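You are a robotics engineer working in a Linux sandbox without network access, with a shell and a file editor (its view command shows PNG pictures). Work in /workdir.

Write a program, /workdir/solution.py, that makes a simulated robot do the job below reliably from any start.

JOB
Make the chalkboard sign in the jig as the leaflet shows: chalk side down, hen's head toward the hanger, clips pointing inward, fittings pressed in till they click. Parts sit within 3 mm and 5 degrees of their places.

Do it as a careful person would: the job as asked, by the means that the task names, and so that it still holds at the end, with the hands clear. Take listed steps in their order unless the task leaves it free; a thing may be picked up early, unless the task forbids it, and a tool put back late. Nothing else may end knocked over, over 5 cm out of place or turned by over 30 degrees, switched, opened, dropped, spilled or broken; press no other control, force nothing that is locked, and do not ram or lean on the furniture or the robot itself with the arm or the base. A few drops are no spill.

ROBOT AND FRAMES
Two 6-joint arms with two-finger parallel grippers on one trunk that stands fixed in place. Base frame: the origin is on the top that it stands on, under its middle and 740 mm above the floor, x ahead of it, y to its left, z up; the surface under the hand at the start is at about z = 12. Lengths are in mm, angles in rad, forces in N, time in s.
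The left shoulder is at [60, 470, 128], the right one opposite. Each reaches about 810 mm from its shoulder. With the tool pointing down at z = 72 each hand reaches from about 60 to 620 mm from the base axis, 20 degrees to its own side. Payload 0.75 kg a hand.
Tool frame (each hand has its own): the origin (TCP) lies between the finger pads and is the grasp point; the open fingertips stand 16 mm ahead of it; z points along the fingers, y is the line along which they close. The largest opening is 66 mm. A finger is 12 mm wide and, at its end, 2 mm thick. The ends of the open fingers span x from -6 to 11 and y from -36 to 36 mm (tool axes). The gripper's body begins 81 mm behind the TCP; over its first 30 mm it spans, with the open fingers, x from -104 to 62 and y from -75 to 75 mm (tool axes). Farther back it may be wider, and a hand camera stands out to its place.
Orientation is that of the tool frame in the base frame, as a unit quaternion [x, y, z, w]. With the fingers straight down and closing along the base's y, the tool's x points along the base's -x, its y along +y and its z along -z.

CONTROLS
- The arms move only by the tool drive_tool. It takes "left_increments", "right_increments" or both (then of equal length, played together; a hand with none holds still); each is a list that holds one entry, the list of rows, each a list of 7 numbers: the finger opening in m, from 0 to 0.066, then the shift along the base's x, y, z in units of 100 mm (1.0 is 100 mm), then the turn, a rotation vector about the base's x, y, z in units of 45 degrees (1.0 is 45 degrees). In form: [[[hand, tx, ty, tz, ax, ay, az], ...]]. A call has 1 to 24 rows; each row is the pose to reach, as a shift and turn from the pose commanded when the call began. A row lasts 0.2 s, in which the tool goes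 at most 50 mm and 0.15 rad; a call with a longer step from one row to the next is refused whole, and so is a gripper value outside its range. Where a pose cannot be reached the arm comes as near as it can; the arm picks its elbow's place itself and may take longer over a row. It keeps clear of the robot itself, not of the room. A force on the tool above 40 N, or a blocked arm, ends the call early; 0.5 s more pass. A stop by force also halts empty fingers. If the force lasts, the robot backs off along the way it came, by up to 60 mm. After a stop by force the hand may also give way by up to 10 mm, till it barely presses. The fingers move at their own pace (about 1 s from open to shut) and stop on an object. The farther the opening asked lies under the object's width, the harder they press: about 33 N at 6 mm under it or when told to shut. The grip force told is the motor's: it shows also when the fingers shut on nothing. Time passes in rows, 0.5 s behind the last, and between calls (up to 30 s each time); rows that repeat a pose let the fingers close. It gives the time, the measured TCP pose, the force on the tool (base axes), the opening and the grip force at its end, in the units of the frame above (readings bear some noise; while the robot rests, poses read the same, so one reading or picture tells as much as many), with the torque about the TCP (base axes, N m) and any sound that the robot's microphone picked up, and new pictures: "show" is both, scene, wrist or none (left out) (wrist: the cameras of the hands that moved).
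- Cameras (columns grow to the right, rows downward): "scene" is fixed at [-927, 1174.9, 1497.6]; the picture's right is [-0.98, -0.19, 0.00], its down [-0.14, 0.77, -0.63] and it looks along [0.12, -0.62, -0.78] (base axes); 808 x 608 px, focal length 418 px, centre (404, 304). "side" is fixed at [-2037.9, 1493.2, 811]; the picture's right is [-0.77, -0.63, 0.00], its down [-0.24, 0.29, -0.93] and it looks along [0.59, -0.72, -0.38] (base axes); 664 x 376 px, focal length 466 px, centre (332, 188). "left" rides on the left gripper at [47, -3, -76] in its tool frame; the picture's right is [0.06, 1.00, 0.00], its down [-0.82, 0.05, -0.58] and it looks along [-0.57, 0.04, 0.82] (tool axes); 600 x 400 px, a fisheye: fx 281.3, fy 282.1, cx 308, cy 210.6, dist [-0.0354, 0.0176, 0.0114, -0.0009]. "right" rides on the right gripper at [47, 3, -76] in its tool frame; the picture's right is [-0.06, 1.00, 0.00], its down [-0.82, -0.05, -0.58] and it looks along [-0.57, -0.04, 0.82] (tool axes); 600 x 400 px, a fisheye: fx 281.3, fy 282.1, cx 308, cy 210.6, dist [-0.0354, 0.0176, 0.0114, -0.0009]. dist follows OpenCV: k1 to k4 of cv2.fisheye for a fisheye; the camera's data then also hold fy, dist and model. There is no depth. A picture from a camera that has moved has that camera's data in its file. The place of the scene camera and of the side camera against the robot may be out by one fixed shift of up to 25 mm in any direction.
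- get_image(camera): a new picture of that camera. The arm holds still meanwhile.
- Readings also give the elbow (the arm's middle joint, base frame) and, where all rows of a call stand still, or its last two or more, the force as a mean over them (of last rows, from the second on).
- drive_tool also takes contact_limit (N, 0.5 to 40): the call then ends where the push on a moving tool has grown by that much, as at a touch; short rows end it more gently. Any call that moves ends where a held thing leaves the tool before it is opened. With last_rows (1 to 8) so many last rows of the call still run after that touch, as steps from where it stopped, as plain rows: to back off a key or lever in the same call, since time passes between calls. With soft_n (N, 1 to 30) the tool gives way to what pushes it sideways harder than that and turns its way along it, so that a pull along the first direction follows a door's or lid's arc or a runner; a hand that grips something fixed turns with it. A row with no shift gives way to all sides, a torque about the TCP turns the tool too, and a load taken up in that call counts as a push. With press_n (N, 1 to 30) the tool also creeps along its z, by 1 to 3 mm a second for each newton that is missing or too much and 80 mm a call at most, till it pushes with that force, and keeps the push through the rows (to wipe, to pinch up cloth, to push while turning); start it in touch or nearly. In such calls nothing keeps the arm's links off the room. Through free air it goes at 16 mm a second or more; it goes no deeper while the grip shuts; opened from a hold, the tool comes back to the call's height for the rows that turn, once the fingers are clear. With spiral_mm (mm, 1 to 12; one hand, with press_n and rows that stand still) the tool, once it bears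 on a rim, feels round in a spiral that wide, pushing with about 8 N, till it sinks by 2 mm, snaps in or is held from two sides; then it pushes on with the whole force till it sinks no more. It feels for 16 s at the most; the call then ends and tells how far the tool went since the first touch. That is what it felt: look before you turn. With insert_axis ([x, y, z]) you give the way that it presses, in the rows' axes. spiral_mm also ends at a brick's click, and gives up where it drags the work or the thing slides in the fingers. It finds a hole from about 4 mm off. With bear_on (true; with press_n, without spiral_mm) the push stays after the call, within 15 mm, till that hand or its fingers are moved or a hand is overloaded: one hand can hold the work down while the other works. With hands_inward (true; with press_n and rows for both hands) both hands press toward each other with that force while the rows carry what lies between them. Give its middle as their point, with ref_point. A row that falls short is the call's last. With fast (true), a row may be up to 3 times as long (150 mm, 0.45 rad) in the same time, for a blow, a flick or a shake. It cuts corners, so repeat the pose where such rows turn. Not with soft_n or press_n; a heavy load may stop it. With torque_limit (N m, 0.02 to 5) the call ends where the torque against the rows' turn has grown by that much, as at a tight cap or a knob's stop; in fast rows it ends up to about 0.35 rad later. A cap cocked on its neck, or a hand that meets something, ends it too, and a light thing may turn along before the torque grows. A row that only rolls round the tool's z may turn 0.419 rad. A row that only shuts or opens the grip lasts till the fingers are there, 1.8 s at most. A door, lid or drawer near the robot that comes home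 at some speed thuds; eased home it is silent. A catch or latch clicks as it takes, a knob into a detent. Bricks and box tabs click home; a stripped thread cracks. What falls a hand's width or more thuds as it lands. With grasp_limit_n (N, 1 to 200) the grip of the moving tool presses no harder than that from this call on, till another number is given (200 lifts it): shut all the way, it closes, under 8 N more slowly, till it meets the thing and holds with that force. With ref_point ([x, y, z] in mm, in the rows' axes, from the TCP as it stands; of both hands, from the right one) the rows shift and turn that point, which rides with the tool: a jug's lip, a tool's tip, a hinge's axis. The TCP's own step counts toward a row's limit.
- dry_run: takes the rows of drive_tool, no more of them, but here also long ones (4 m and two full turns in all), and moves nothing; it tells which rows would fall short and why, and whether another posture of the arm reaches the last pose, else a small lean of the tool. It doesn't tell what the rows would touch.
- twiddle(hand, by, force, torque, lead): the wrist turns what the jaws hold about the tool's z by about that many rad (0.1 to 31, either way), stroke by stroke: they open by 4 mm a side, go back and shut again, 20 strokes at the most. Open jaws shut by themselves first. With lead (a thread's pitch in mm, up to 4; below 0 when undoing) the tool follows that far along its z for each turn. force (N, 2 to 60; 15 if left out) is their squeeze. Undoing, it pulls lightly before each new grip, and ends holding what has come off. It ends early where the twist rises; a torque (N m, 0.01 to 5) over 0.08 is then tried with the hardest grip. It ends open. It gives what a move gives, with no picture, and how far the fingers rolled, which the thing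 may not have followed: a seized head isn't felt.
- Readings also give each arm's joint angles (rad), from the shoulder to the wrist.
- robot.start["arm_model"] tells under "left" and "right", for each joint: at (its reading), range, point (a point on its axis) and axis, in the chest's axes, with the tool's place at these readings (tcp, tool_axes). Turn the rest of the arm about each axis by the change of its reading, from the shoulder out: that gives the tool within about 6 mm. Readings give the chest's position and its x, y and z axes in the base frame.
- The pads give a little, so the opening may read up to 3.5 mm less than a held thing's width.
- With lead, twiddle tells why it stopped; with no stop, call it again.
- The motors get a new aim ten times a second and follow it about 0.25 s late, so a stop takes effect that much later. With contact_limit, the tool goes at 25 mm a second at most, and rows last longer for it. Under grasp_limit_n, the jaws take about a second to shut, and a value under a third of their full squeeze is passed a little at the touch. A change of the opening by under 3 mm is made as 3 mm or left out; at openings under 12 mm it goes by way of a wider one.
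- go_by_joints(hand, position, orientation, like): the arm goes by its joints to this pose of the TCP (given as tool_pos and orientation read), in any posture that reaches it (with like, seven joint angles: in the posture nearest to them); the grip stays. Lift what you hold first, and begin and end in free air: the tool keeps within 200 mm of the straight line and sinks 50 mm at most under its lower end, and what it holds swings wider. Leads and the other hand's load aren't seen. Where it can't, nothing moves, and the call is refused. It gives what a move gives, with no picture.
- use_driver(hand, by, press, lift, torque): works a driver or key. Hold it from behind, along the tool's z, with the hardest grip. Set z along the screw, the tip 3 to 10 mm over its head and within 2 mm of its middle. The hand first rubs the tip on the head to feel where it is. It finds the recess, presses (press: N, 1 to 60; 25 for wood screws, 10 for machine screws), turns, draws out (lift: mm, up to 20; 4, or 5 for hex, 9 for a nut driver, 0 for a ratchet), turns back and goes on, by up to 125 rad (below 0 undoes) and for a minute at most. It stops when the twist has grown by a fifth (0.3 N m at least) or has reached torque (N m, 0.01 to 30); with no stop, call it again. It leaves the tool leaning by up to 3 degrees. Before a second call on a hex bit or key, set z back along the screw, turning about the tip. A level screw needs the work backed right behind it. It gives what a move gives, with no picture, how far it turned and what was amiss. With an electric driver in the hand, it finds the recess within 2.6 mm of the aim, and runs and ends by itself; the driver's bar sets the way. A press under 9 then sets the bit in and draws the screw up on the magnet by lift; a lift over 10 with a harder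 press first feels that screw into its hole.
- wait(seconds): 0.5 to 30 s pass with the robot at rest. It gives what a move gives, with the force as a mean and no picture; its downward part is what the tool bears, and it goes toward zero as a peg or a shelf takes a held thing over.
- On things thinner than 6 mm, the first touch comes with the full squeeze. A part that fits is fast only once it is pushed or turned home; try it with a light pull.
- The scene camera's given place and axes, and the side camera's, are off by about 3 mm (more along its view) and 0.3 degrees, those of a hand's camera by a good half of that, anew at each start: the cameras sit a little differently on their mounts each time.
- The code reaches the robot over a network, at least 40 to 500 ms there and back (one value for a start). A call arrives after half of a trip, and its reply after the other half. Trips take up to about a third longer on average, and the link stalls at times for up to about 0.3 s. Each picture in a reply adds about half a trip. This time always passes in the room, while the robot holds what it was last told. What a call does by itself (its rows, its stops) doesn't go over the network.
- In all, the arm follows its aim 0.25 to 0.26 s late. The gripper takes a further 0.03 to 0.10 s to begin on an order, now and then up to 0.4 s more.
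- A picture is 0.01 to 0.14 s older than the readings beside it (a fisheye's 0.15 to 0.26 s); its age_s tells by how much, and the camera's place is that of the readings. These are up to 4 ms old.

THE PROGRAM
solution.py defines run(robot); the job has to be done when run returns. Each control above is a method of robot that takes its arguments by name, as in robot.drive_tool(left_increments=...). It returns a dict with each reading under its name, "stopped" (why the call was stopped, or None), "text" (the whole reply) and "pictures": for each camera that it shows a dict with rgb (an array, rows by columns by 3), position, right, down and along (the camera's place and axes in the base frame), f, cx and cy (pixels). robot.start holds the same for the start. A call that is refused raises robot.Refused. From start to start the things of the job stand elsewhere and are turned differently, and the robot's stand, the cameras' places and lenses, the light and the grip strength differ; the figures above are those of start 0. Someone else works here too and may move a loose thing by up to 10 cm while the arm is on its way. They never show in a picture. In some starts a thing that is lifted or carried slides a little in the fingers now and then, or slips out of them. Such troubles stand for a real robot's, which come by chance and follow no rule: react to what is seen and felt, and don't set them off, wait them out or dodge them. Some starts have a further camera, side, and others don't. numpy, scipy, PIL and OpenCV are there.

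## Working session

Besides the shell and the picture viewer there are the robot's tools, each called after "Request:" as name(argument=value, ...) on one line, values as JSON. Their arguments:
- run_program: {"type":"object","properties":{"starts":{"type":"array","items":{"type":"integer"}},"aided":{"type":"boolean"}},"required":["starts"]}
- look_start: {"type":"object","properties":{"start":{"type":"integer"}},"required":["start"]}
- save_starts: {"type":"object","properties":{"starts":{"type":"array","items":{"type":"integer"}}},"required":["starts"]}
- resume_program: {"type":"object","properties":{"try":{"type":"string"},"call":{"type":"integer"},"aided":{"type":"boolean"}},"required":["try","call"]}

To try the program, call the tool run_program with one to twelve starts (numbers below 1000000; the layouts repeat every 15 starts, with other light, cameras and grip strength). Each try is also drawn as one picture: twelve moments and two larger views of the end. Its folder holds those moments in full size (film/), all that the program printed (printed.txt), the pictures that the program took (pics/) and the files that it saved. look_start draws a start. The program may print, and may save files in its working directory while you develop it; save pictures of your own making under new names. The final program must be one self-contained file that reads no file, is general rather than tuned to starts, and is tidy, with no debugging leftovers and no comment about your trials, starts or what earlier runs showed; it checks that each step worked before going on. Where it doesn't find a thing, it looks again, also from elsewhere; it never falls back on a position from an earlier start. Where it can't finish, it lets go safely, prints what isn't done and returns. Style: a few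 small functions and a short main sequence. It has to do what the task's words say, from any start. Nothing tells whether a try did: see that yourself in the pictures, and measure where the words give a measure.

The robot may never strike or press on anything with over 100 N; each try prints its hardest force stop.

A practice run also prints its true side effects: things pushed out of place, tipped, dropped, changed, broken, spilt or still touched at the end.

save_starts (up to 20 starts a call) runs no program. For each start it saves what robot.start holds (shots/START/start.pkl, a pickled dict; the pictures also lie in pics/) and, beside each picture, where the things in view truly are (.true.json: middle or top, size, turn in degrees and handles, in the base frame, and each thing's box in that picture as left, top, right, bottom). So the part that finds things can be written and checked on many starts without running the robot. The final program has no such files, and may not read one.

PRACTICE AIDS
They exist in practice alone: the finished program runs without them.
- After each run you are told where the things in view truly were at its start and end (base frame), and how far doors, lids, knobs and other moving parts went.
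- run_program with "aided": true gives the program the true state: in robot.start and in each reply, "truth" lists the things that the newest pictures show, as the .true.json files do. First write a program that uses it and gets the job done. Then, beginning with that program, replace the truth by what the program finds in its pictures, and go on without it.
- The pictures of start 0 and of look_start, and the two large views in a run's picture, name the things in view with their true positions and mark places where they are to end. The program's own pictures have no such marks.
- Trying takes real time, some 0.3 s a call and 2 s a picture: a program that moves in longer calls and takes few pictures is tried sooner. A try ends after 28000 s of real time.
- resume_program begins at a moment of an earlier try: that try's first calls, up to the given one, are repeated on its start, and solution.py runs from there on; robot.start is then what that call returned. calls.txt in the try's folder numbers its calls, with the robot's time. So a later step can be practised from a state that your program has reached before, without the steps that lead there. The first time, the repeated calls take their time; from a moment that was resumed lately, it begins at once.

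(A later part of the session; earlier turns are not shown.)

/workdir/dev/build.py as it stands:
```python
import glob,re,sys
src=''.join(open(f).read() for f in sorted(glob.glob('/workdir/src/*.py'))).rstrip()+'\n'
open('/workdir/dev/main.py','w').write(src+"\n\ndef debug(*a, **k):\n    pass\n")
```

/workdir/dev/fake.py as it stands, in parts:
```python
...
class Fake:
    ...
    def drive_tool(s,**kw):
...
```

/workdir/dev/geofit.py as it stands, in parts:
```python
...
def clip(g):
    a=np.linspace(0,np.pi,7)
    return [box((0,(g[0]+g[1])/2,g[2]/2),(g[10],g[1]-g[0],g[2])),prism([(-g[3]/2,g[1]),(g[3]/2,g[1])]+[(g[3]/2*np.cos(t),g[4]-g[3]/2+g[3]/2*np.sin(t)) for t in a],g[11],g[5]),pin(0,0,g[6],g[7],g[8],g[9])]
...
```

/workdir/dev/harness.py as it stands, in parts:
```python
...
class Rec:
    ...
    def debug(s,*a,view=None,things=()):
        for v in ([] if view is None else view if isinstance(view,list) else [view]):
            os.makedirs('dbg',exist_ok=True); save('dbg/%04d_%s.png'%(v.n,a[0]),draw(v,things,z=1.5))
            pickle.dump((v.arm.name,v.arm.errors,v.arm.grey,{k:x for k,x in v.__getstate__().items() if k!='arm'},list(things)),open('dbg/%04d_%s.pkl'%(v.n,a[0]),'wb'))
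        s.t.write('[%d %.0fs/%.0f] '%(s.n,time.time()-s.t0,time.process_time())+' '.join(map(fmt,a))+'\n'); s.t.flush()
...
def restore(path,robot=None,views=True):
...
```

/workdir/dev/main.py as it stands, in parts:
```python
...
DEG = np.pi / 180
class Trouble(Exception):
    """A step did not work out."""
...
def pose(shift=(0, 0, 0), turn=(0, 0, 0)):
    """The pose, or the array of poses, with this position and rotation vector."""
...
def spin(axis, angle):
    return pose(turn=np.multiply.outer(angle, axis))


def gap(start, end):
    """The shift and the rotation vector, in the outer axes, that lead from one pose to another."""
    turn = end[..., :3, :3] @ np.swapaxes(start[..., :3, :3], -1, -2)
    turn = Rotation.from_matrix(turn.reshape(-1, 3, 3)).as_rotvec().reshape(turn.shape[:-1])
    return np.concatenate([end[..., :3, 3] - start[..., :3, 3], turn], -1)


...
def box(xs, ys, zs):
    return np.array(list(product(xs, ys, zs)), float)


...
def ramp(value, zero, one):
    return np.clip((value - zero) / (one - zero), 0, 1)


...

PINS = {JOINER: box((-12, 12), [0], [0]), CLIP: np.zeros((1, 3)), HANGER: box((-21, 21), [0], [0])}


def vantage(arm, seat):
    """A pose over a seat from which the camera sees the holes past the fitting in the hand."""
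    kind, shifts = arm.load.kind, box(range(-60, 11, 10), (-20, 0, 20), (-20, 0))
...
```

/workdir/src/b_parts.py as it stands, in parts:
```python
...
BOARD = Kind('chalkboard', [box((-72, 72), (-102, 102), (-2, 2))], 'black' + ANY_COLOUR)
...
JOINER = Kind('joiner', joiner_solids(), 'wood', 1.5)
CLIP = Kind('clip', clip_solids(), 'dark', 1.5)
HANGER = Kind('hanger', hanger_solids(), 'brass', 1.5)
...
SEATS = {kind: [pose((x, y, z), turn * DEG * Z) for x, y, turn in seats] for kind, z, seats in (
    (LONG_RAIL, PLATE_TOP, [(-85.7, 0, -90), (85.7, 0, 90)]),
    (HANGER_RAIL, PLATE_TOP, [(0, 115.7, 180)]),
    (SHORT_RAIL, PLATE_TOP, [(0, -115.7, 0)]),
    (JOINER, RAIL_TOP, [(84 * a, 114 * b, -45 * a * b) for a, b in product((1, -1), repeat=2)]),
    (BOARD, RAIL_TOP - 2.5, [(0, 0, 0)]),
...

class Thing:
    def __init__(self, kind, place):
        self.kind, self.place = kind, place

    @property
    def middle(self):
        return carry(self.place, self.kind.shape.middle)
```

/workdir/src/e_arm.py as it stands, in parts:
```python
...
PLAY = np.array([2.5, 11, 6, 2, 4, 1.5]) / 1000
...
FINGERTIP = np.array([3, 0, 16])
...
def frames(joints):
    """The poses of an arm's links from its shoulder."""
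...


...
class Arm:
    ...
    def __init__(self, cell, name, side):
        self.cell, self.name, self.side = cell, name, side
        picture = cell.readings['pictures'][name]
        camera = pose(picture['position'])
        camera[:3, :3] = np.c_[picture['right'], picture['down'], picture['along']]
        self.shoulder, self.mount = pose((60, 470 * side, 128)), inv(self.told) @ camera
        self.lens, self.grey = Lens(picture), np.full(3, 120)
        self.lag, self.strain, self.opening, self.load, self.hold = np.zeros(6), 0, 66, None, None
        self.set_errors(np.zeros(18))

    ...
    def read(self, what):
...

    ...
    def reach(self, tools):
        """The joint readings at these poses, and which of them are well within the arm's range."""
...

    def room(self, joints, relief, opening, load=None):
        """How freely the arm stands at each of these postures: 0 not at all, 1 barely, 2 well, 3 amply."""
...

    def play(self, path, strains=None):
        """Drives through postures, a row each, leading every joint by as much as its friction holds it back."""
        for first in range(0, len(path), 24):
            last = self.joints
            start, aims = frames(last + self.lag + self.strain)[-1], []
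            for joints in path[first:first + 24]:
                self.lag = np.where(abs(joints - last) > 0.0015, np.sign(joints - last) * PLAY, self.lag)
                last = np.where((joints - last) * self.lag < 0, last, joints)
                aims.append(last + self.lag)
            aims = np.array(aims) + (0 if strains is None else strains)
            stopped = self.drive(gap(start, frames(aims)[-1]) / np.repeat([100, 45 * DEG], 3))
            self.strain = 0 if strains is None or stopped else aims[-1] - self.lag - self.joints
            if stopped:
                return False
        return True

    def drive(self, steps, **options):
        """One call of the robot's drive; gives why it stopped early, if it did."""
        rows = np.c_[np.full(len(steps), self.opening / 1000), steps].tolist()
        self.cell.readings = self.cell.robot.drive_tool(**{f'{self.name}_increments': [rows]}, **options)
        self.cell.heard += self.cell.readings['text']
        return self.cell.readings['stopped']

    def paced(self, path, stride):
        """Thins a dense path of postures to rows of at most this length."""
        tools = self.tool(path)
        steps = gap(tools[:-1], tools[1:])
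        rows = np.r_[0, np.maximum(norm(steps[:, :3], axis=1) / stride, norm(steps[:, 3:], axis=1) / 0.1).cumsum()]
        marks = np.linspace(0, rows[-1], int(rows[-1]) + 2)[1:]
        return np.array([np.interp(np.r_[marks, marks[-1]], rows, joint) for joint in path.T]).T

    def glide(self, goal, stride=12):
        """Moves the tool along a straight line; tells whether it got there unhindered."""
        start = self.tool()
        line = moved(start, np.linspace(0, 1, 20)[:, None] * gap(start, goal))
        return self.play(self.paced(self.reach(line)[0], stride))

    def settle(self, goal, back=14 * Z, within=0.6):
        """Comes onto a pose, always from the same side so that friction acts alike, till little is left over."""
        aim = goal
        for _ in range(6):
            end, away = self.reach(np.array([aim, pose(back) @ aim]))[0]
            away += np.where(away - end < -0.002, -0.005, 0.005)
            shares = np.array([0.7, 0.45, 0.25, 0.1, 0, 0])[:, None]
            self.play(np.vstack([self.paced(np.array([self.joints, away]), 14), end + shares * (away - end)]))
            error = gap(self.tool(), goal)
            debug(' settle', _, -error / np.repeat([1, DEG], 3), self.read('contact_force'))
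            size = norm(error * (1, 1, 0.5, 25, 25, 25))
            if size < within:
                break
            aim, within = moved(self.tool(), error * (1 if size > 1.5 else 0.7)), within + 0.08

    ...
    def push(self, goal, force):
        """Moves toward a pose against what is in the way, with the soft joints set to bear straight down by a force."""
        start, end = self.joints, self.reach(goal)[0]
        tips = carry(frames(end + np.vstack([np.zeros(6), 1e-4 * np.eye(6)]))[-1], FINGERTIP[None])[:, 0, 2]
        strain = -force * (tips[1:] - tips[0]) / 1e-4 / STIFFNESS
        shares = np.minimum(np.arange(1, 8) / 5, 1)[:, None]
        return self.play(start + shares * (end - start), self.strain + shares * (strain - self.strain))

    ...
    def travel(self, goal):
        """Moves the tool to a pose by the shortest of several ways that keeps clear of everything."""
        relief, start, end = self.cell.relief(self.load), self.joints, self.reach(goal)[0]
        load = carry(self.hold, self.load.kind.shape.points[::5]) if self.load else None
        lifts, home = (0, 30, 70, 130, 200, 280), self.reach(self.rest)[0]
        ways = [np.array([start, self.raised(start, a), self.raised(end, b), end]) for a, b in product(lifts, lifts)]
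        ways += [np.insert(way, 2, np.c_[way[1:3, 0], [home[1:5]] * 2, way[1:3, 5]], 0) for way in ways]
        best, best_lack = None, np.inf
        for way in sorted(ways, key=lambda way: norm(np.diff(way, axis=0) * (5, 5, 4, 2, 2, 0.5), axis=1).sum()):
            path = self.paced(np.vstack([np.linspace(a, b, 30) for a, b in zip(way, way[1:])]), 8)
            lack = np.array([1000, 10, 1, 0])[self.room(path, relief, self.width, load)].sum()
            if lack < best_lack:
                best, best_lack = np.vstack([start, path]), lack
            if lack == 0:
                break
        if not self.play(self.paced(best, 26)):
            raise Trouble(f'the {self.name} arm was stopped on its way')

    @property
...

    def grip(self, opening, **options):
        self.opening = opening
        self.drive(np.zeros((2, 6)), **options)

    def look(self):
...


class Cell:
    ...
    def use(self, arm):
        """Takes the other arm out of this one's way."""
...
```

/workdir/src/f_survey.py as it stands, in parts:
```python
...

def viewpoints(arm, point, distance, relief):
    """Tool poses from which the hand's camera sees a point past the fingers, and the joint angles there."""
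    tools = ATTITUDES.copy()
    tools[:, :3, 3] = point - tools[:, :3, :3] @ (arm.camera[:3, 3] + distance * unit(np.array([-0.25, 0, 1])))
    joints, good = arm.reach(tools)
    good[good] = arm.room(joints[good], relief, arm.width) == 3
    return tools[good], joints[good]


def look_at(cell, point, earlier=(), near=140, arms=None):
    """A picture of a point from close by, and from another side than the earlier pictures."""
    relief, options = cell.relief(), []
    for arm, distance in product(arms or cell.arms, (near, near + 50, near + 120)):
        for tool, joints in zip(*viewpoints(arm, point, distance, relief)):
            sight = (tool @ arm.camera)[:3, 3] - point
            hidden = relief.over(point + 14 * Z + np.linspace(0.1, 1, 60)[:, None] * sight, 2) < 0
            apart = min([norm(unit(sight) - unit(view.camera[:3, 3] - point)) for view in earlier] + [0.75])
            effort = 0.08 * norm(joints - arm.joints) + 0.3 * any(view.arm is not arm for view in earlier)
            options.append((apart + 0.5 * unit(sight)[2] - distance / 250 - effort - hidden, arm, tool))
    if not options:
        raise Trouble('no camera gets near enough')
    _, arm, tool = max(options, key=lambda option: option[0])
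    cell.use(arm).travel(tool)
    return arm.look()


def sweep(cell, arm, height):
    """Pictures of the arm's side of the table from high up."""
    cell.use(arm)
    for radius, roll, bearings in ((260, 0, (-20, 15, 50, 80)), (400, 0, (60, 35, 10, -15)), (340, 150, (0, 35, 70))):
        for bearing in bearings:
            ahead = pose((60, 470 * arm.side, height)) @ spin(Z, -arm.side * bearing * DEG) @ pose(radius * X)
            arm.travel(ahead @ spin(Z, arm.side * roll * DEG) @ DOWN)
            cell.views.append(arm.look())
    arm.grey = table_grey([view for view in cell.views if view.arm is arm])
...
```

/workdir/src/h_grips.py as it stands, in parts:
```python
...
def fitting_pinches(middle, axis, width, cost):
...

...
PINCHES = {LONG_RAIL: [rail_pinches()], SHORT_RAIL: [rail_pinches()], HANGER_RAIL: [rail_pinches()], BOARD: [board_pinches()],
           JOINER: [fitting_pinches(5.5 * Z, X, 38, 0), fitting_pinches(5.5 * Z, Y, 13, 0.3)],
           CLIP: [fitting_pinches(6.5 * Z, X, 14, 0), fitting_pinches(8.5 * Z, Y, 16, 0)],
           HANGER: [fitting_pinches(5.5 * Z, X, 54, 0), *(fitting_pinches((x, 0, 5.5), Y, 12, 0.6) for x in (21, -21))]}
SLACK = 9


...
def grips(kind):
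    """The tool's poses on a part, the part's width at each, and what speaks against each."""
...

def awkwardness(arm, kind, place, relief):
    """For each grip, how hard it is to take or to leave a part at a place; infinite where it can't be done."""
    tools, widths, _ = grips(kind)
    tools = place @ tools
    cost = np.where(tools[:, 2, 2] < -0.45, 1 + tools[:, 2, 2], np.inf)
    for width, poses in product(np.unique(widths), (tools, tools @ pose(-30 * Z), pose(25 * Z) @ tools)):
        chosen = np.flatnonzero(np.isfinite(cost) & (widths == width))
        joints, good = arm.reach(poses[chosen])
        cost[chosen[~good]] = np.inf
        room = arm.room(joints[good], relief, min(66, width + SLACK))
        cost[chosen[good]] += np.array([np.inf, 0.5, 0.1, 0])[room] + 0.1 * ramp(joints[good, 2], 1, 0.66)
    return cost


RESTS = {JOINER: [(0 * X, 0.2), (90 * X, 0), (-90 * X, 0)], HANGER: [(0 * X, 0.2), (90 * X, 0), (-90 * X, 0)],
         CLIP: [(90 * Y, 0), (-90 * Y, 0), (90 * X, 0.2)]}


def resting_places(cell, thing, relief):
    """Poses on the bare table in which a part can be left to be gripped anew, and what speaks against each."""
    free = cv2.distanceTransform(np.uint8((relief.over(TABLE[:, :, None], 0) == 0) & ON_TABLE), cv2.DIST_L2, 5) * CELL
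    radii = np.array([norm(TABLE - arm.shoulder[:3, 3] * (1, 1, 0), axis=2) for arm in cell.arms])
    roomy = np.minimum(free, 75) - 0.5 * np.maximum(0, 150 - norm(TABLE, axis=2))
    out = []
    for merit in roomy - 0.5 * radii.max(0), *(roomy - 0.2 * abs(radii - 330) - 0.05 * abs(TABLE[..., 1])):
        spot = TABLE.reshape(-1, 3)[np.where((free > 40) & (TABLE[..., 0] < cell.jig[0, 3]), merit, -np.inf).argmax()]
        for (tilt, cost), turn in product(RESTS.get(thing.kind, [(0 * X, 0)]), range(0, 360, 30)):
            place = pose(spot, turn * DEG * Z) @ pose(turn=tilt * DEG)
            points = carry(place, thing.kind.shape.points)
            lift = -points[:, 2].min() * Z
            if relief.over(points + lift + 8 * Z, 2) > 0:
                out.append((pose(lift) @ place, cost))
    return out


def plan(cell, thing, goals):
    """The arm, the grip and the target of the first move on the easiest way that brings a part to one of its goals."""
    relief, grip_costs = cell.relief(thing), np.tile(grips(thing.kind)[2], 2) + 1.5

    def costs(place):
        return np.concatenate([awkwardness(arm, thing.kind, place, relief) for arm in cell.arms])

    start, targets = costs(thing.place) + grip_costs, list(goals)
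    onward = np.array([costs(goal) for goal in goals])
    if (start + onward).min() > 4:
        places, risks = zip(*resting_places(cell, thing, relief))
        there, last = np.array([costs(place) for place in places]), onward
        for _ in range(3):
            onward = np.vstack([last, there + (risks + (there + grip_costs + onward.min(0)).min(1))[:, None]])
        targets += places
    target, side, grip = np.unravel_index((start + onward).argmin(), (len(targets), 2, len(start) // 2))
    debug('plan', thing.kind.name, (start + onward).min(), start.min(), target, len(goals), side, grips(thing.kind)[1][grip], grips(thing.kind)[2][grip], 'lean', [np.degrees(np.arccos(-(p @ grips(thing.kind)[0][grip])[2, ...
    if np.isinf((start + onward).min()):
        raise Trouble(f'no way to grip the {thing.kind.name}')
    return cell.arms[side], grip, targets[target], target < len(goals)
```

```bash
cd /workdir && python3 - <<'E'
p='src/e_arm.py'; s=open(p).read()
a=s.index("    def play("); b=s.index("    def paced(")
s=s[:a]+'''    def play(self, path, strains=None):
        """Drives through postures, a row each, leading every joint by as much as its friction holds it back."""
        for first in range(0, len(path), 24):
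            last = self.joints
            start, aims, self.strain = frames(last + self.lag + self.strain)[-1], [], 0
            for joints in path[first:first + 24]:
                self.lag = np.where(abs(joints - last) > 0.0015, np.sign(joints - last) * PLAY, self.lag)
                last = np.where((joints - last) * self.lag < 0, last, joints)
                aims.append(last + self.lag)
            aims = np.array(aims) + (0 if strains is None else strains)
            self.drive(gap(start, frames(aims)[-1]) / np.repeat([100, 45 * DEG], 3))
            self.strain = 0 if strains is None else aims[-1] - self.lag - self.joints

    def drive(self, steps):
        rows = np.c_[np.full(len(steps), self.opening / 1000), steps].tolist()
        self.cell.readings = self.cell.robot.drive_tool(**{f'{self.name}_increments': [rows]})
        self.cell.heard += self.cell.readings['text']
        if self.cell.readings['stopped']:
            raise Trouble(f"the {self.name} arm was stopped ({self.cell.readings['stopped']})")

'''+s[b:]
s=s.replace('''        """Moves the tool along a straight line; tells whether it got there unhindered."""''','''        """Moves the tool along a straight line."""''')
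s=s.replace("        return self.play(self.paced(self.reach(line)[0], stride))","        self.play(self.paced(self.reach(line)[0], stride))")
s=s.replace("        return self.play(start + shares","        self.play(start + shares")
s=s.replace('''        if not self.play(self.paced(best, 26)):
            raise Trouble(f'the {self.name} arm was stopped on its way')
''','''        self.play(self.paced(best, 26))
''')
s=s.replace('''            away += np.where(away - end < -0.002, -0.005, 0.005)
            shares = np.array([0.7, 0.45, 0.25, 0.1, 0, 0])[:, None]
''','''            away += np.where(away - end < -0.002, -0.006, 0.006)
            shares = np.array([0.75, 0.55, 0.38, 0.24, 0.13, 0.05, 0, 0])[:, None]
''').replace("back=14 * Z, within=0.6","back=18 * Z, within=0.6").replace('''            size = norm(error * (1, 1, 0.5, 25, 25, 25))
''','''            error[3:5] *= norm(error[3:5]) > 0.9 * DEG
            size = norm(error * (1, 1, 0.4, 25, 25, 25))
''')
s=s.replace('''    def grip(self, opening, **options):
        self.opening = opening
        self.drive(np.zeros((2, 6)), **options)
''','''    def grip(self, opening):
        self.opening = min(66, opening)
        self.drive(np.zeros((2, 6)))
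''')
s=s.replace("self.lag, self.strain, self.opening, self.load, self.hold = np.zeros(6), 0, 66, None, None","self.lag, self.strain, self.opening, self.load, self.hold = np.zeros(6), 0, 66, None, pose()")
open(p,'w').write(s)

p='src/b_parts.py'; s=open(p).read()
s=s.replace('''class Thing:
    def __init__''','''class Thing:
    fitted = False

    def __init__''')
s=s.replace("\n\n\nclass Thing:","\nPINS = {JOINER: box((-12, 12), [0], [0]), CLIP: np.zeros((1, 3)), HANGER: box((-21, 21), [0], [0])}\n\n\nclass Thing:")
open(p,'w').write(s)

p='src/f_survey.py'; s=open(p).read()
s=s.replace('''def viewpoints(arm, point, distance, relief):''','''def viewpoints(arm, point, distance, relief, room=3):''').replace("arm.room(joints[good], relief, arm.width) == 3","arm.room(joints[good], relief, arm.width) >= room")
s=s.replace('''def look_at(cell, point, earlier=(), near=140, arms=None):
    """A picture of a point from close by, and from another side than the earlier pictures."""
    relief, options = cell.relief(), []
    for arm, distance in product(arms or cell.arms, (near, near + 50, near + 120)):
        for tool, joints in zip(*viewpoints(arm, point, distance, relief)):
''','''def look_at(cell, point, earlier=(), near=140):
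    """A picture of a point from close by, and from another side than the earlier pictures."""
    relief, options = cell.relief(), []
    for arm, distance in product([arm for arm in cell.arms if not arm.load], near + np.array([0, 50, 120, 200])):
        for tool, joints in zip(*viewpoints(arm, point, distance, relief)):
''').replace('''def viewpoints(arm, point, distance, relief, room=3):''','''def viewpoints(arm, point, distance, relief):''').replace("arm.room(joints[good], relief, arm.width) >= room","arm.room(joints[good], relief, 66) == 3")
s=s.replace('''    _, arm, tool = max(options, key=lambda option: option[0])
    cell.use(arm).travel(tool)
    return arm.look()
''','''    _, arm, tool = max(options, key=lambda option: option[0])
    cell.use(arm).travel(tool)
    if arm.width < 64:
        arm.grip(66)
    return arm.look()


def look_round(cell, point, count, near):
    views = []
    for _ in range(count):
        views.append(look_at(cell, point, views, near))
    return views
''')
open(p,'w').write(s)

p='src/h_grips.py'; s=open(p).read()
a=s.index("           JOINER: [fitting"); b=s.index("SLACK = 9")
s=s[:a]+'''           JOINER: [fitting_pinches(5.5 * Z, X, 38, 0), fitting_pinches(5.5 * Z, Y, 13, 0.3), fitting_pinches(5.5 * Z, Z, 11, 1)],
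           CLIP: [fitting_pinches(6.5 * Z, X, 14, 0), fitting_pinches(8.5 * Z, Y, 16, 0), fitting_pinches(1.5 * Z, Z, 23, 1)],
           HANGER: [fitting_pinches(5.5 * Z, X, 54, 0), fitting_pinches(9.7 * Z, Z, 3, 1),
                    *(fitting_pinches((x, 0, 5.5), Y, 12, 1) for x in (21, -21))]}
'''+s[b:]
s=s.replace('''    cost = np.where(tools[:, 2, 2] < -0.45, 1 + tools[:, 2, 2], np.inf)
''','''    lean = np.arccos(np.clip(-tools[:, 2, 2], -1, 1)) * (kind is not BOARD)
    cost = np.where(lean < 1.1, 0.5 * lean ** 2 + 1.5 * ramp(lean, 0.8, 1.1), np.inf)
''').replace("0.1 * ramp(joints[good, 2], 1, 0.66)","0.25 * ramp(joints[good, 2], 1, 0.66)")
a=s.index("RESTS = {"); b=s.index("def resting_places")
s=s[:a]+'''RESTS = {JOINER: [(0 * X, 0.2), (90 * X, 0), (-90 * X, 0)], HANGER: [(0 * X, 0.2), (90 * X, 0), (-90 * X, 0)],
         CLIP: [(90 * Y, 0), (-90 * Y, 0), (90 * X, 0.2)]}
SKEWS = box((0, 0.25, -0.25, 0.45, -0.45), [0], (0, 0.25, -0.25, 0.5, -0.5))


'''+s[b:]
a=s.index("def plan(")
s=s[:a]+'''def plan(cell, thing, goals):
    """The first move on the easiest way that brings a part to one of its goals.

    Gives the arm, the grip, how the hand is turned askew of that grip in a tight spot, and the target."""
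    tools, _, grip_costs = grips(thing.kind)
    relief, grip_costs = cell.relief(thing), np.tile(grip_costs, 2) + 1.5

    def costs(place, skew=SKEWS[0]):
        return np.concatenate([awkwardness(arm, thing.kind, place, skew, relief) for arm in cell.arms])

    starts, onward, targets = costs(thing.place)[None] + grip_costs, np.array([costs(goal) for goal in goals]), list(goals)
    totals = starts[:, None] + onward
    if totals.min() > 4.5 and thing.kind is not BOARD:
        places, risks = zip(*resting_places(cell, thing, relief))
        there, last = np.array([costs(place) for place in places]), onward
        for _ in range(3):
            onward = np.vstack([last, there + (risks + (there + grip_costs + onward.min(0)).min(1))[:, None]])
        if thing.kind in PINS:
            starts = np.array([costs(thing.place, skew) + grip_costs + 5 * norm(skew) for skew in SKEWS])
        targets, totals = targets + list(places), np.float32(starts)[:, None] + np.float32(onward)
        totals[1:, :len(goals)] = np.inf
    if np.isinf(totals.min()):
        raise Trouble(f'there is no way to grip the {thing.kind.name}')
    skew, target, side, grip = np.unravel_index(totals.argmin(), totals.shape[:2] + (2, len(tools)))
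    debug('plan', thing.kind.name, totals.min(), starts.min(), target, len(goals), side, grips(thing.kind)[1][grip], grips(thing.kind)[2][grip], 'lean', [np.degrees(np.arccos(-(p @ tools[grip])[2, 2])) for p in (thing.place, targets[target])], SKEWS[skew], targets[target])
    return cell.arms[side], grip, SKEWS[skew], targets[target]


'''
s=s.replace('''def awkwardness(arm, kind, place, relief):''','''def askew(tools, skew):
    return tools @ pose(FINGERTIP - 4 * norm(skew) * Z, skew) @ pose(-FINGERTIP)


def slack(skew):
    """By how much the fingers stand wider than a part before they shut on it."""
    return 9 + 16 * norm(skew)


def awkwardness(arm, kind, place, skew, relief):''').replace("    tools = place @ tools\n","    tools = askew(place @ tools, skew)\n").replace("width + SLACK","width + slack(skew)").replace("SLACK = 9\n","")
open(p,'w').write(s)
E
cat > dev/t14.py <<'E'
from harness import *
def run(s):
    cell,_=restore(f'runs/008_start{s}/f.pkl',views=False); out=[]; t0=time.time()
    L=[]; M.debug=lambda *a:L.append(a)
    for kind,seats in SEATS.items():
        seats=[cell.jig@x for x in seats]
        for t in [t for t in cell.things if t.kind is kind]:
            o=kind.name[:2]+'%d,%d'%tuple(t.place[:2,3])
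            for k in range(4):
                goals=seats+([x@spin(Z,np.pi) for x in seats] if kind in(JOINER,HANGER) else [])
                if kind is BOARD: goals=[seats[0]@pose((0,98,0),-15*DEG*X)@pose(-102*Y)]
                try: arm,g,sk,target=plan(cell,t,goals)
                except Trouble: o+=' NONE'; target=goals[0]
                else: o+=' %s%.1f[%d:%d>%d]%s'%(arm.name[0].upper(),L[-1][2],L[-1][7],*np.nan_to_num(L[-1][10]),'S' if sk.any() else '')
                t.place=target
                if any(target is x for x in goals): break
            if kind is BOARD: t.place=seats[0]
            seats=[x for x in seats if norm(gap(x,target)[:3])>1]
            if 'rail' not in kind.name or L[-1][2]>2.5: out.append(o)
    print(s,round(time.time()-t0),' | '.join(out),flush=True)
from multiprocessing import Pool
Pool(2).map(run,[int(x) for x in sys.argv[1:]] or (1,2,3,4,5,6,7,8,9,11,12,14),1)
E
python3 dev/build.py && python3 dev/t14.py 2>&1 | grep -v -i warn
```

```text
1 51 sh255,324 L2.6[37:35>34] | jo437,-446 R2.2[38:5>4] | jo602,-333 R2.3[38:5>4] | jo184,-19 L2.2[38:1>0] | jo431,-221 R3.2[13:35>34] | ch477,-281 R2.7[4:69>75] | cl118,-231 R5.5[16:31>59] | cl115,-167 R5.7[16:6>4] L3.6[16:49>39] | cl274,-455 NONE | cl625,-231 R8.0[16:22>19]S L4.0[16:49>39] | ha425,-301 R5.5[12:18>15] L2.2[54:0>0]
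  debug('plan', thing.kind.name, totals.min(), starts.min(), target, len(goals), side, grips(thing.kind)[1][grip], grips(thing.kind)[2][grip], 'lean', [np.degrees(np.arccos(-(p @ tools[grip])[2, 2])) for p in (thing.place, targets[target])], SKEWS[skew], targets[target])
2 69 sh78,217 L2.6[37:35>34] | jo197,-278 R2.2[38:0>0] | jo326,-419 R2.3[38:2>4] | jo122,-7 L2.2[38:1>0] | jo409,-141 R7.2[38:18>20] L3.5[38:39>50] | ch477,-279 R2.7[4:70>75] | cl602,-169 NONE | cl193,-41 L4.7[16:32>55] | cl275,-133 NONE | cl245,-444 R6.8[14:15>15] R4.6[14:54>34] | ha485,-144 R12.6[54:40>40]S L4.2[54:44>45]
3 24 jo472,-325 R2.9[13:25>24] | jo342,-142 R2.5[13:0>4] | jo134,-20 L2.2[38:2>0] | jo92,-300 R3.0[13:31>29] | ch426,-286 R2.9[4:50>78] | cl359,-364 NONE | cl558,-271 R6.1[16:5>4] L4.0[16:39>50] | cl164,-350 NONE | cl500,-202 NONE | ha66,-208 R2.8[54:35>34]
4 39 sh81,225 L2.7[37:35>34] | jo92,-87 R2.5[13:5>4] | jo79,-209 R2.2[38:3>0] | jo407,-140 R3.9[13:30>30] | jo183,-164 R8.9[38:31>55] L3.1[38:45>45] | ch473,-290 R2.4[4:69>75] | cl105,-276 R3.6[16:37>50] | cl544,-351 R5.5[16:2>4] L3.6[16:49>39] | cl337,-137 R5.9[16:3>4] R3.6[16:49>39] | cl659,-230 NONE | ha113,-13 L2.3[54:4>4]
5 69 sh303,309 L2.6[37:34>34] | jo113,10 L2.3[38:4>4] | jo202,62 L2.5[13:0>0] | jo499,7 L5.5[38:27>24] L3.1[38:44>45] | jo548,-240 R5.9[13:20>20]S R2.2[38:0>0] | ch471,-284 R2.8[4:70>75] | cl179,-97 R4.6[16:42>45] | cl411,-454 R8.1[16:4>0]S L3.7[16:44>45] | cl438,-228 R8.2[16:52>14]S R4.0[16:39>50] | cl114,-95 R6.1[16:10>4] L4.0[16:49>39] | ha205,-424 R4.1[54:42>35]
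6 77 jo419,-227 R3.1[13:25>24] | jo345,-333 R5.9[38:2>29] L3.1[38:44>45] | jo123,20 L2.2[38:6>4] | jo426,-139 R3.1[13:25>24] | ch476,-190 R2.9[4:50>78] | cl121,-221 R5.2[16:27>59] | cl139,-319 R7.6[16:3>4]S L3.6[16:49>39] | cl58,-188 R6.2[16:12>4] L4.0[16:49>39] | cl549,-99 R12.6[16:23>19]S L5.9[16:54>34] | ha609,-195 R4.0[54:21>20] L2.2[54:0>0]
8 50 jo388,-19 L3.1[13:30>29] | jo158,21 L2.3[38:1>4] | jo53,-111 R2.4[38:11>9] | jo69,-328 R3.2[13:30>29] | ch428,-129 R2.7[4:50>78] | cl419,-285 R5.5[16:3>4] R3.6[16:39>50] | cl389,-169 NONE | cl117,171 L6.3[16:0>0] L3.6[16:39>50] | cl95,120 L4.7[16:48>39] | ha509,-241 R3.9[54:5>9] L2.2[54:9>9]
7 113 lo118,32 L2.9[37:19>20] | sh245,316 L2.7[37:39>39] | jo563,-220 R5.5[38:18>19]S L2.2[38:0>0] | jo201,-421 R10.7[38:37>55]S L3.1[38:44>45] | jo58,-231 R2.2[38:0>0] | jo199,-166 L5.1[38:41>55] | ch474,-284 R2.7[4:70>75] | cl530,-443 R5.7[16:6>4] L3.6[16:49>39] | cl179,-37 R4.9[16:42>45] | cl521,-115 NONE | cl223,-454 R8.5[16:16>14]S L4.0[16:49>39] | ha423,-201 R4.6[54:10>9] L2.2[54:0>0]
9 54 sh225,299 L2.7[37:35>35] | jo211,-140 R2.2[38:4>4] | jo392,-426 R2.3[38:9>4] | jo190,-401 R4.3[13:44>45] | jo117,-279 R3.9[38:1>0] L2.2[38:0>0] | ch474,-285 R2.4[4:70>75] | cl40,-107 R6.7[16:6>5] L3.6[16:49>40] | cl414,-267 NONE | cl458,-164 NONE | cl261,-129 R1.9[16:13>10] | ha269,-463 R5.2[12:11>9] L2.2[54:0>0]
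12 21 jo342,-139 R2.5[13:13>4] | jo272,-441 R3.1[13:29>29] | jo393,-502 R2.9[38:34>20] | jo425,-341 R4.2[38:46>45] | ch476,-281 R2.7[4:70>75] | cl417,-270 R6.3[16:3>0] R3.6[16:49>39] | cl556,-243 R5.8[16:8>4] L3.7[16:44>45] | cl520,-15 NONE | cl131,47 L6.7[16:4>0] L4.0[16:49>39] | ha72,-222 R3.0[54:36>39]
11 60 sh105,241 R2.5[37:35>34] | jo478,-460 R2.2[38:6>9] | jo203,-24 L2.2[38:12>9] | jo163,-274 R2.2[38:2>0] | jo302,-443 NONE | ch473,-282 R2.8[4:69>75] | cl443,-410 R11.1[16:2>0]S R3.6[16:49>39] | cl443,-165 NONE | cl130,-328 R9.5[16:2>5]S L3.6[16:49>39] | cl443,-191 R13.2[14:37>55]S R4.5[14:54>34] | ha374,-282 R5.8[12:1>0] L2.2[54:0>0]
14 33 sh83,213 L2.6[37:25>24] | jo57,-232 R2.2[38:4>0] | jo380,-386 NONE | jo610,-260 R2.6[13:12>9] | jo162,57 L2.2[38:6>9] | ch432,-289 R2.9[4:50>78] | cl470,-84 L10.6[16:3>0]S L3.6[16:49>39] | cl86,-296 R3.6[16:36>50] | cl432,-163 NONE | cl484,-233 R2.6[16:1>29] | ha18,-102 R3.0[54:27>29]
```

```bash
cd /workdir && ls && wc -l src/* && cat src/a_geometry.py src/b_parts.py src/c_room.py
```

```text
dev
pics
runs
shots
solution.py
src
start0
tools_list.py
v
  117 src/a_geometry.py
   89 src/b_parts.py
   28 src/c_room.py
  164 src/d_camera.py
  241 src/e_arm.py
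  219 src/f_survey.py
  131 src/g_fittings.py
  112 src/h_grips.py
  142 src/i_handling.py
 1243 total
"""Assembles the framed chalkboard sign in its jig. Lengths are in mm, angles in rad, poses 4 x 4 matrices."""
from functools import cache
from itertools import chain, islice, product

import cv2
import numpy as np
from numpy.linalg import inv, norm
from scipy.optimize import least_squares
from scipy.spatial import ConvexHull
from scipy.spatial.transform import Rotation

X, Y, Z = np.eye(3)
DEG = np.pi / 180


class Trouble(Exception):
    """A step did not work out."""


# ---------------------------------------------------------------- geometry

def pose(shift=(0, 0, 0), turn=(0, 0, 0)):
    """The pose, or the array of poses, with this position and rotation vector."""
    shift, turn = np.broadcast_arrays(np.asarray(shift, float), np.asarray(turn, float))
    out = np.zeros(shift.shape[:-1] + (4, 4))
    out[..., :3, :3] = Rotation.from_rotvec(turn.reshape(-1, 3).copy()).as_matrix().reshape(shift.shape + (3,))
    out[..., :3, 3], out[..., 3, 3] = shift, 1
    return out


def spin(axis, angle):
    return pose(turn=np.multiply.outer(angle, axis))


def gap(start, end):
    """The shift and the rotation vector, in the outer axes, that lead from one pose to another."""
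    turn = end[..., :3, :3] @ np.swapaxes(start[..., :3, :3], -1, -2)
    turn = Rotation.from_matrix(turn.reshape(-1, 3, 3)).as_rotvec().reshape(turn.shape[:-1])
    return np.concatenate([end[..., :3, 3] - start[..., :3, 3], turn], -1)


def moved(start, step):
    """The inverse of gap."""
    out = pose(turn=step[..., 3:]) @ start
    out[..., :3, 3] = start[..., :3, 3] + step[..., :3]
    return out


def carry(frame, points):
    """Points given in a frame, or in each of an array of frames, in the outer axes."""
    origin = frame[:3, 3] if frame.ndim == 2 else frame[..., None, :3, 3]
    return points @ np.swapaxes(frame[..., :3, :3], -1, -2) + origin


def unit(vectors):
    return vectors / (norm(vectors, axis=-1, keepdims=True) + 1e-12)


def box(xs, ys, zs):
    return np.array(list(product(xs, ys, zs)), float)


def ring(x, y, radius, z, count=12):
    angles = np.arange(count) * 2 * np.pi / count
    return np.c_[x + radius * np.cos(angles), y + radius * np.sin(angles), np.full(count, z)]


class Shape:
    """A union of convex solids, with points sampled along their edges."""

    def __init__(self, solids, step):
        self.solids, self.planes, rows = solids, [], []
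        for number, corners in enumerate(solids):
            hull = ConvexHull(corners)
            self.planes.append(np.unique(hull.equations.round(6), axis=0))
            for (face, corner), other in np.ndenumerate(hull.neighbors):
                normals = hull.equations[[face, other], :3]
                if other > face and normals[0] @ normals[1] < 0.9999:
                    a, b = corners[np.delete(hull.simplices[face], corner)]
                    count = max(1, round(norm(b - a) / step))
                    rows += [np.r_[a + (b - a) * (i + 0.5) / count, unit(b - a), normals.ravel(), number]
                             for i in range(count)]
        rows = np.array(rows)
        self.points, self.tangents, self.normals = rows[:, :3], rows[:, 3:6], rows[:, 6:12].reshape(-1, 2, 3)
        self.clouds = [np.vstack([corners, self.points[rows[:, 12] == n]]) for n, corners in enumerate(solids)]
        self.seams = np.any([self.holds(self.points + np.dot(mix, self.normals)) for mix in ((0.3, -0.1), (-0.1, 0.3))], 0)
        self.middle = (self.points.min(0) + self.points.max(0)) / 2
        self.radius = norm(self.points - self.middle, axis=1).max()

    def hit(self, eye, rays):
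        """After how many of its lengths each ray meets the shape."""
        first = np.full(len(rays), np.inf)
        for planes in self.planes:
            slope = rays @ planes[:, :3].T + 1e-12
            reach = -(planes[:, :3] @ eye + planes[:, 3]) / slope
            enter, leave = np.where(slope < 0, reach, 0).max(1), np.where(slope > 0, reach, np.inf).min(1)
            first = np.where(enter < leave, np.minimum(enter, first), first)
        return first

    def edges(self, eye):
        """The edge points that an eye sees, the outward way across each, and which lie on the outline."""
        sight = unit(eye - self.points)
        facing = np.einsum('nij,nj->ni', self.normals, sight)
        border = facing.prod(1) < 0
        crease = (facing.min(1) > 0.25) & (self.normals.prod(1).sum(1) < 0.6)
        chosen = np.flatnonzero(border | crease)
        points, outward = self.points[chosen], unit(self.normals[chosen].sum(1))
        across = unit(np.cross(self.tangents[chosen], sight[chosen]))
        across *= np.where((across * outward).sum(1) < 0, -1, 1)[:, None]
        outline = border[chosen] & np.isinf(self.hit(eye, points + 0.3 * across - eye))
        seen = outline | (~self.seams[chosen] & (self.hit(eye, points + 0.3 * outward - eye) >= 1))
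        return points[seen], across[seen], outline[seen]

    def holds(self, points):
        return np.any([(points @ p[:, :3].T + p[:, 3]).max(1) < 0 for p in self.planes], 0)


# ---------------------------------------------------------------- the kit and the bench

PLATE_TOP, RAIL_TOP = 12, 34


def jig_blocks():
    def block(x, y, dx, dy, height):
        top = PLATE_TOP + height
        return np.vstack([box((x - dx, x + dx), (y - dy, y + dy), (PLATE_TOP, top - 2.6)),
                          box((x - dx + 2.1, x + dx - 2.1), (y - dy + 2.1, y + dy - 2.1), [top])])
    corner = (111.6, 109.6, 6.3, 19.7, 10.5), (79.7, 141.5, 19.7, 6.3, 10.5), (56.3, 86.2, 9.8, 9.8, 14.2)
    return [block(a * x, b * y, *size) for a, b in product((1, -1), repeat=2) for x, y, *size in corner]


def rail_solids(half):
    profiles = [(0, 22), (31.7, 22), (31.7, 4), (26, 0), (4, 0), (0, 4)], [(31.7, 17.5), (37.8, 17.5), (37.8, 8.5), (31.7, 4)]
    return [np.array([(end * (half - d), d - 19, z) for d, z in profile for end in (1, -1)]) for profile in profiles]


def pin(x):
    return np.vstack([ring(x, 0, 3, 0), ring(x, 0, 3, -8), ring(x, 0, 1.85, -10)])


def joiner_solids():
    return [solid for end in (1, -1) for solid in (
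        np.vstack([box([0], (-5.3, 5.3), (0, 11)), box([18.8 * end], (-8.3, 8.3), (0, 11))]), pin(12 * end))]


def clip_solids():
    tongue = np.vstack([box((-5.5, 5.5), [8], (0, 3)), ring(0, 18.5, 5.5, 0), ring(0, 18.5, 5.5, 3)])
    return [box((-7, 7), (-8, 8), (0, 13)), tongue, pin(0)]


def hanger_solids():
    ends = [solid for end in (1, -1) for solid in (box((14.5 * end, 26.9 * end), (-5.9, 5.9), (0, 11)), pin(21 * end))]
    return ends + [box((-14.5, 14.5), (-4.5, 4.5), (8.4, 11))]


class Kind:
    """What a sort of thing looks like."""

    def __init__(self, name, solids, colours, step=6):
        self.name, self.shape, self.colours = name, Shape(solids, step), colours.split()
        self.colour = self.colours[0]


ANY_COLOUR = ' paper wood warm red brass dark black'
BLOCKS = Kind('jig', jig_blocks(), 'green dark black', 4)
PLATE = Kind('jig plate', [box((-118, 118), (-148, 148), (0, PLATE_TOP))], 'wood warm paper')
TRAY = Kind('tray', [box((-85, 85), (-125, 125), (0, 16))], 'wood warm')
STAND = Kind('stand', [box((-20, 20), (-110, 110), (0, 26))], 'wood warm red brass')
RACK = Kind('rack', [box((-40, 40), (-105, 105), (0, 20)), box((-28, 56), (-90, 90), (20, 148))], 'warm' + ANY_COLOUR)
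POST = Kind('post', [box((-25, 25), (-25, 25), (0, 26)), box((-10, 10), (-10, 10), (0, 160))], 'wood' + ANY_COLOUR)
LEAFLET = Kind('leaflet', [np.vstack([box((0, 20), (-210, 210), [0]), box((124, 127), (-210, 210), [265])]),
                           box((3, 193), (-210, 210), (0, 2))], 'paper' + ANY_COLOUR)
NEIGHBOURS = Kind('other work places', [box((-300, 450), (570, 900), (0, 70)), box((80, 450), (560, 900), (0, 270)),
                                        box((-150, 450), (-1100, -710), (0, 60)),
                                        box((180, 450), (-1100, -665), (0, 270))], ANY_COLOUR, 20)
BOARD = Kind('chalkboard', [box((-72, 72), (-102, 102), (-2, 2))], 'black' + ANY_COLOUR)
LONG_RAIL = Kind('long rail', rail_solids(134.5), 'red warm black', 4)
SHORT_RAIL = Kind('short rail', rail_solids(104.5), 'red warm black', 4)
HANGER_RAIL = Kind('hanger rail', rail_solids(104.5), 'red warm black', 4)
JOINER = Kind('joiner', joiner_solids(), 'wood', 1.5)
CLIP = Kind('clip', clip_solids(), 'dark', 1.5)
HANGER = Kind('hanger', hanger_solids(), 'brass', 1.5)
TRUNK = Kind('trunk', [np.vstack([ring(0, 0, r, 0), ring(0, 0, r, top)]) for r, top in ((48, 90), (33, 900))], 'dark black')
ARM_BASE = Kind('arm base', [np.vstack([ring(0, 0, r, 0), ring(0, 0, r, top)]) for r, top in ((110, 12), (100, 190))], 'dark black')
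SEATS = {kind: [pose((x, y, z), turn * DEG * Z) for x, y, turn in seats] for kind, z, seats in (
    (LONG_RAIL, PLATE_TOP, [(-85.7, 0, -90), (85.7, 0, 90)]),
    (HANGER_RAIL, PLATE_TOP, [(0, 115.7, 180)]),
    (SHORT_RAIL, PLATE_TOP, [(0, -115.7, 0)]),
    (JOINER, RAIL_TOP, [(84 * a, 114 * b, -45 * a * b) for a, b in product((1, -1), repeat=2)]),
    (BOARD, RAIL_TOP - 2.5, [(0, 0, 0)]),
    (CLIP, RAIL_TOP, [(84.3 * a, 52 * b, 90 * a) for a, b in product((1, -1), repeat=2)]),
    (HANGER, RAIL_TOP, [(0, 121.1, 0)]))}
PINS = {JOINER: box((-12, 12), [0], [0]), CLIP: np.zeros((1, 3)), HANGER: box((-21, 21), [0], [0])}


class Thing:
    fitted = False

    def __init__(self, kind, place):
        self.kind, self.place = kind, place

    @property
    def middle(self):
        return carry(self.place, self.kind.shape.middle)


# ---------------------------------------------------------------- what is in the way

class Relief:
    """Height maps of the things on the table, grown by several margins."""
    MARGINS = 1, 3, 7, 13, 22
    CORNER, SIZE = np.array([-250, -950]), (1150, 1900)

    def __init__(self, things):
        slabs = []
        for thing in things:
            for cloud in thing.kind.shape.clouds:
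                points = carry(thing.place, cloud)
                for top in np.arange(points[:, 2].max(), points[:, 2].min(), -20):
                    cells = points[points[:, 2] > top - 26, :2] - self.CORNER
                    slabs.append((top, cv2.convexHull(np.rint(cells[:, ::-1]).astype(np.int32))))
        self.maps = np.empty((len(self.MARGINS),) + self.SIZE, np.int16)
        for heights, margin in zip(self.maps, self.MARGINS):
            heights[:] = margin if margin > 3 else 0
            for top, outline in sorted(slabs, key=lambda slab: slab[0]):
                cv2.fillConvexPoly(heights, outline, top + margin)
                cv2.polylines(heights, [outline], True, top + margin, 2 * margin)

    def over(self, points, level):
        """How far the lowest of the points lies over one of the maps."""
        cells = np.clip(np.rint(points[..., :2] - self.CORNER), 0, np.subtract(self.SIZE, 1)).astype(int)
        return (points[..., 2] - self.maps[level][cells[..., 0], cells[..., 1]]).min(-1)
```

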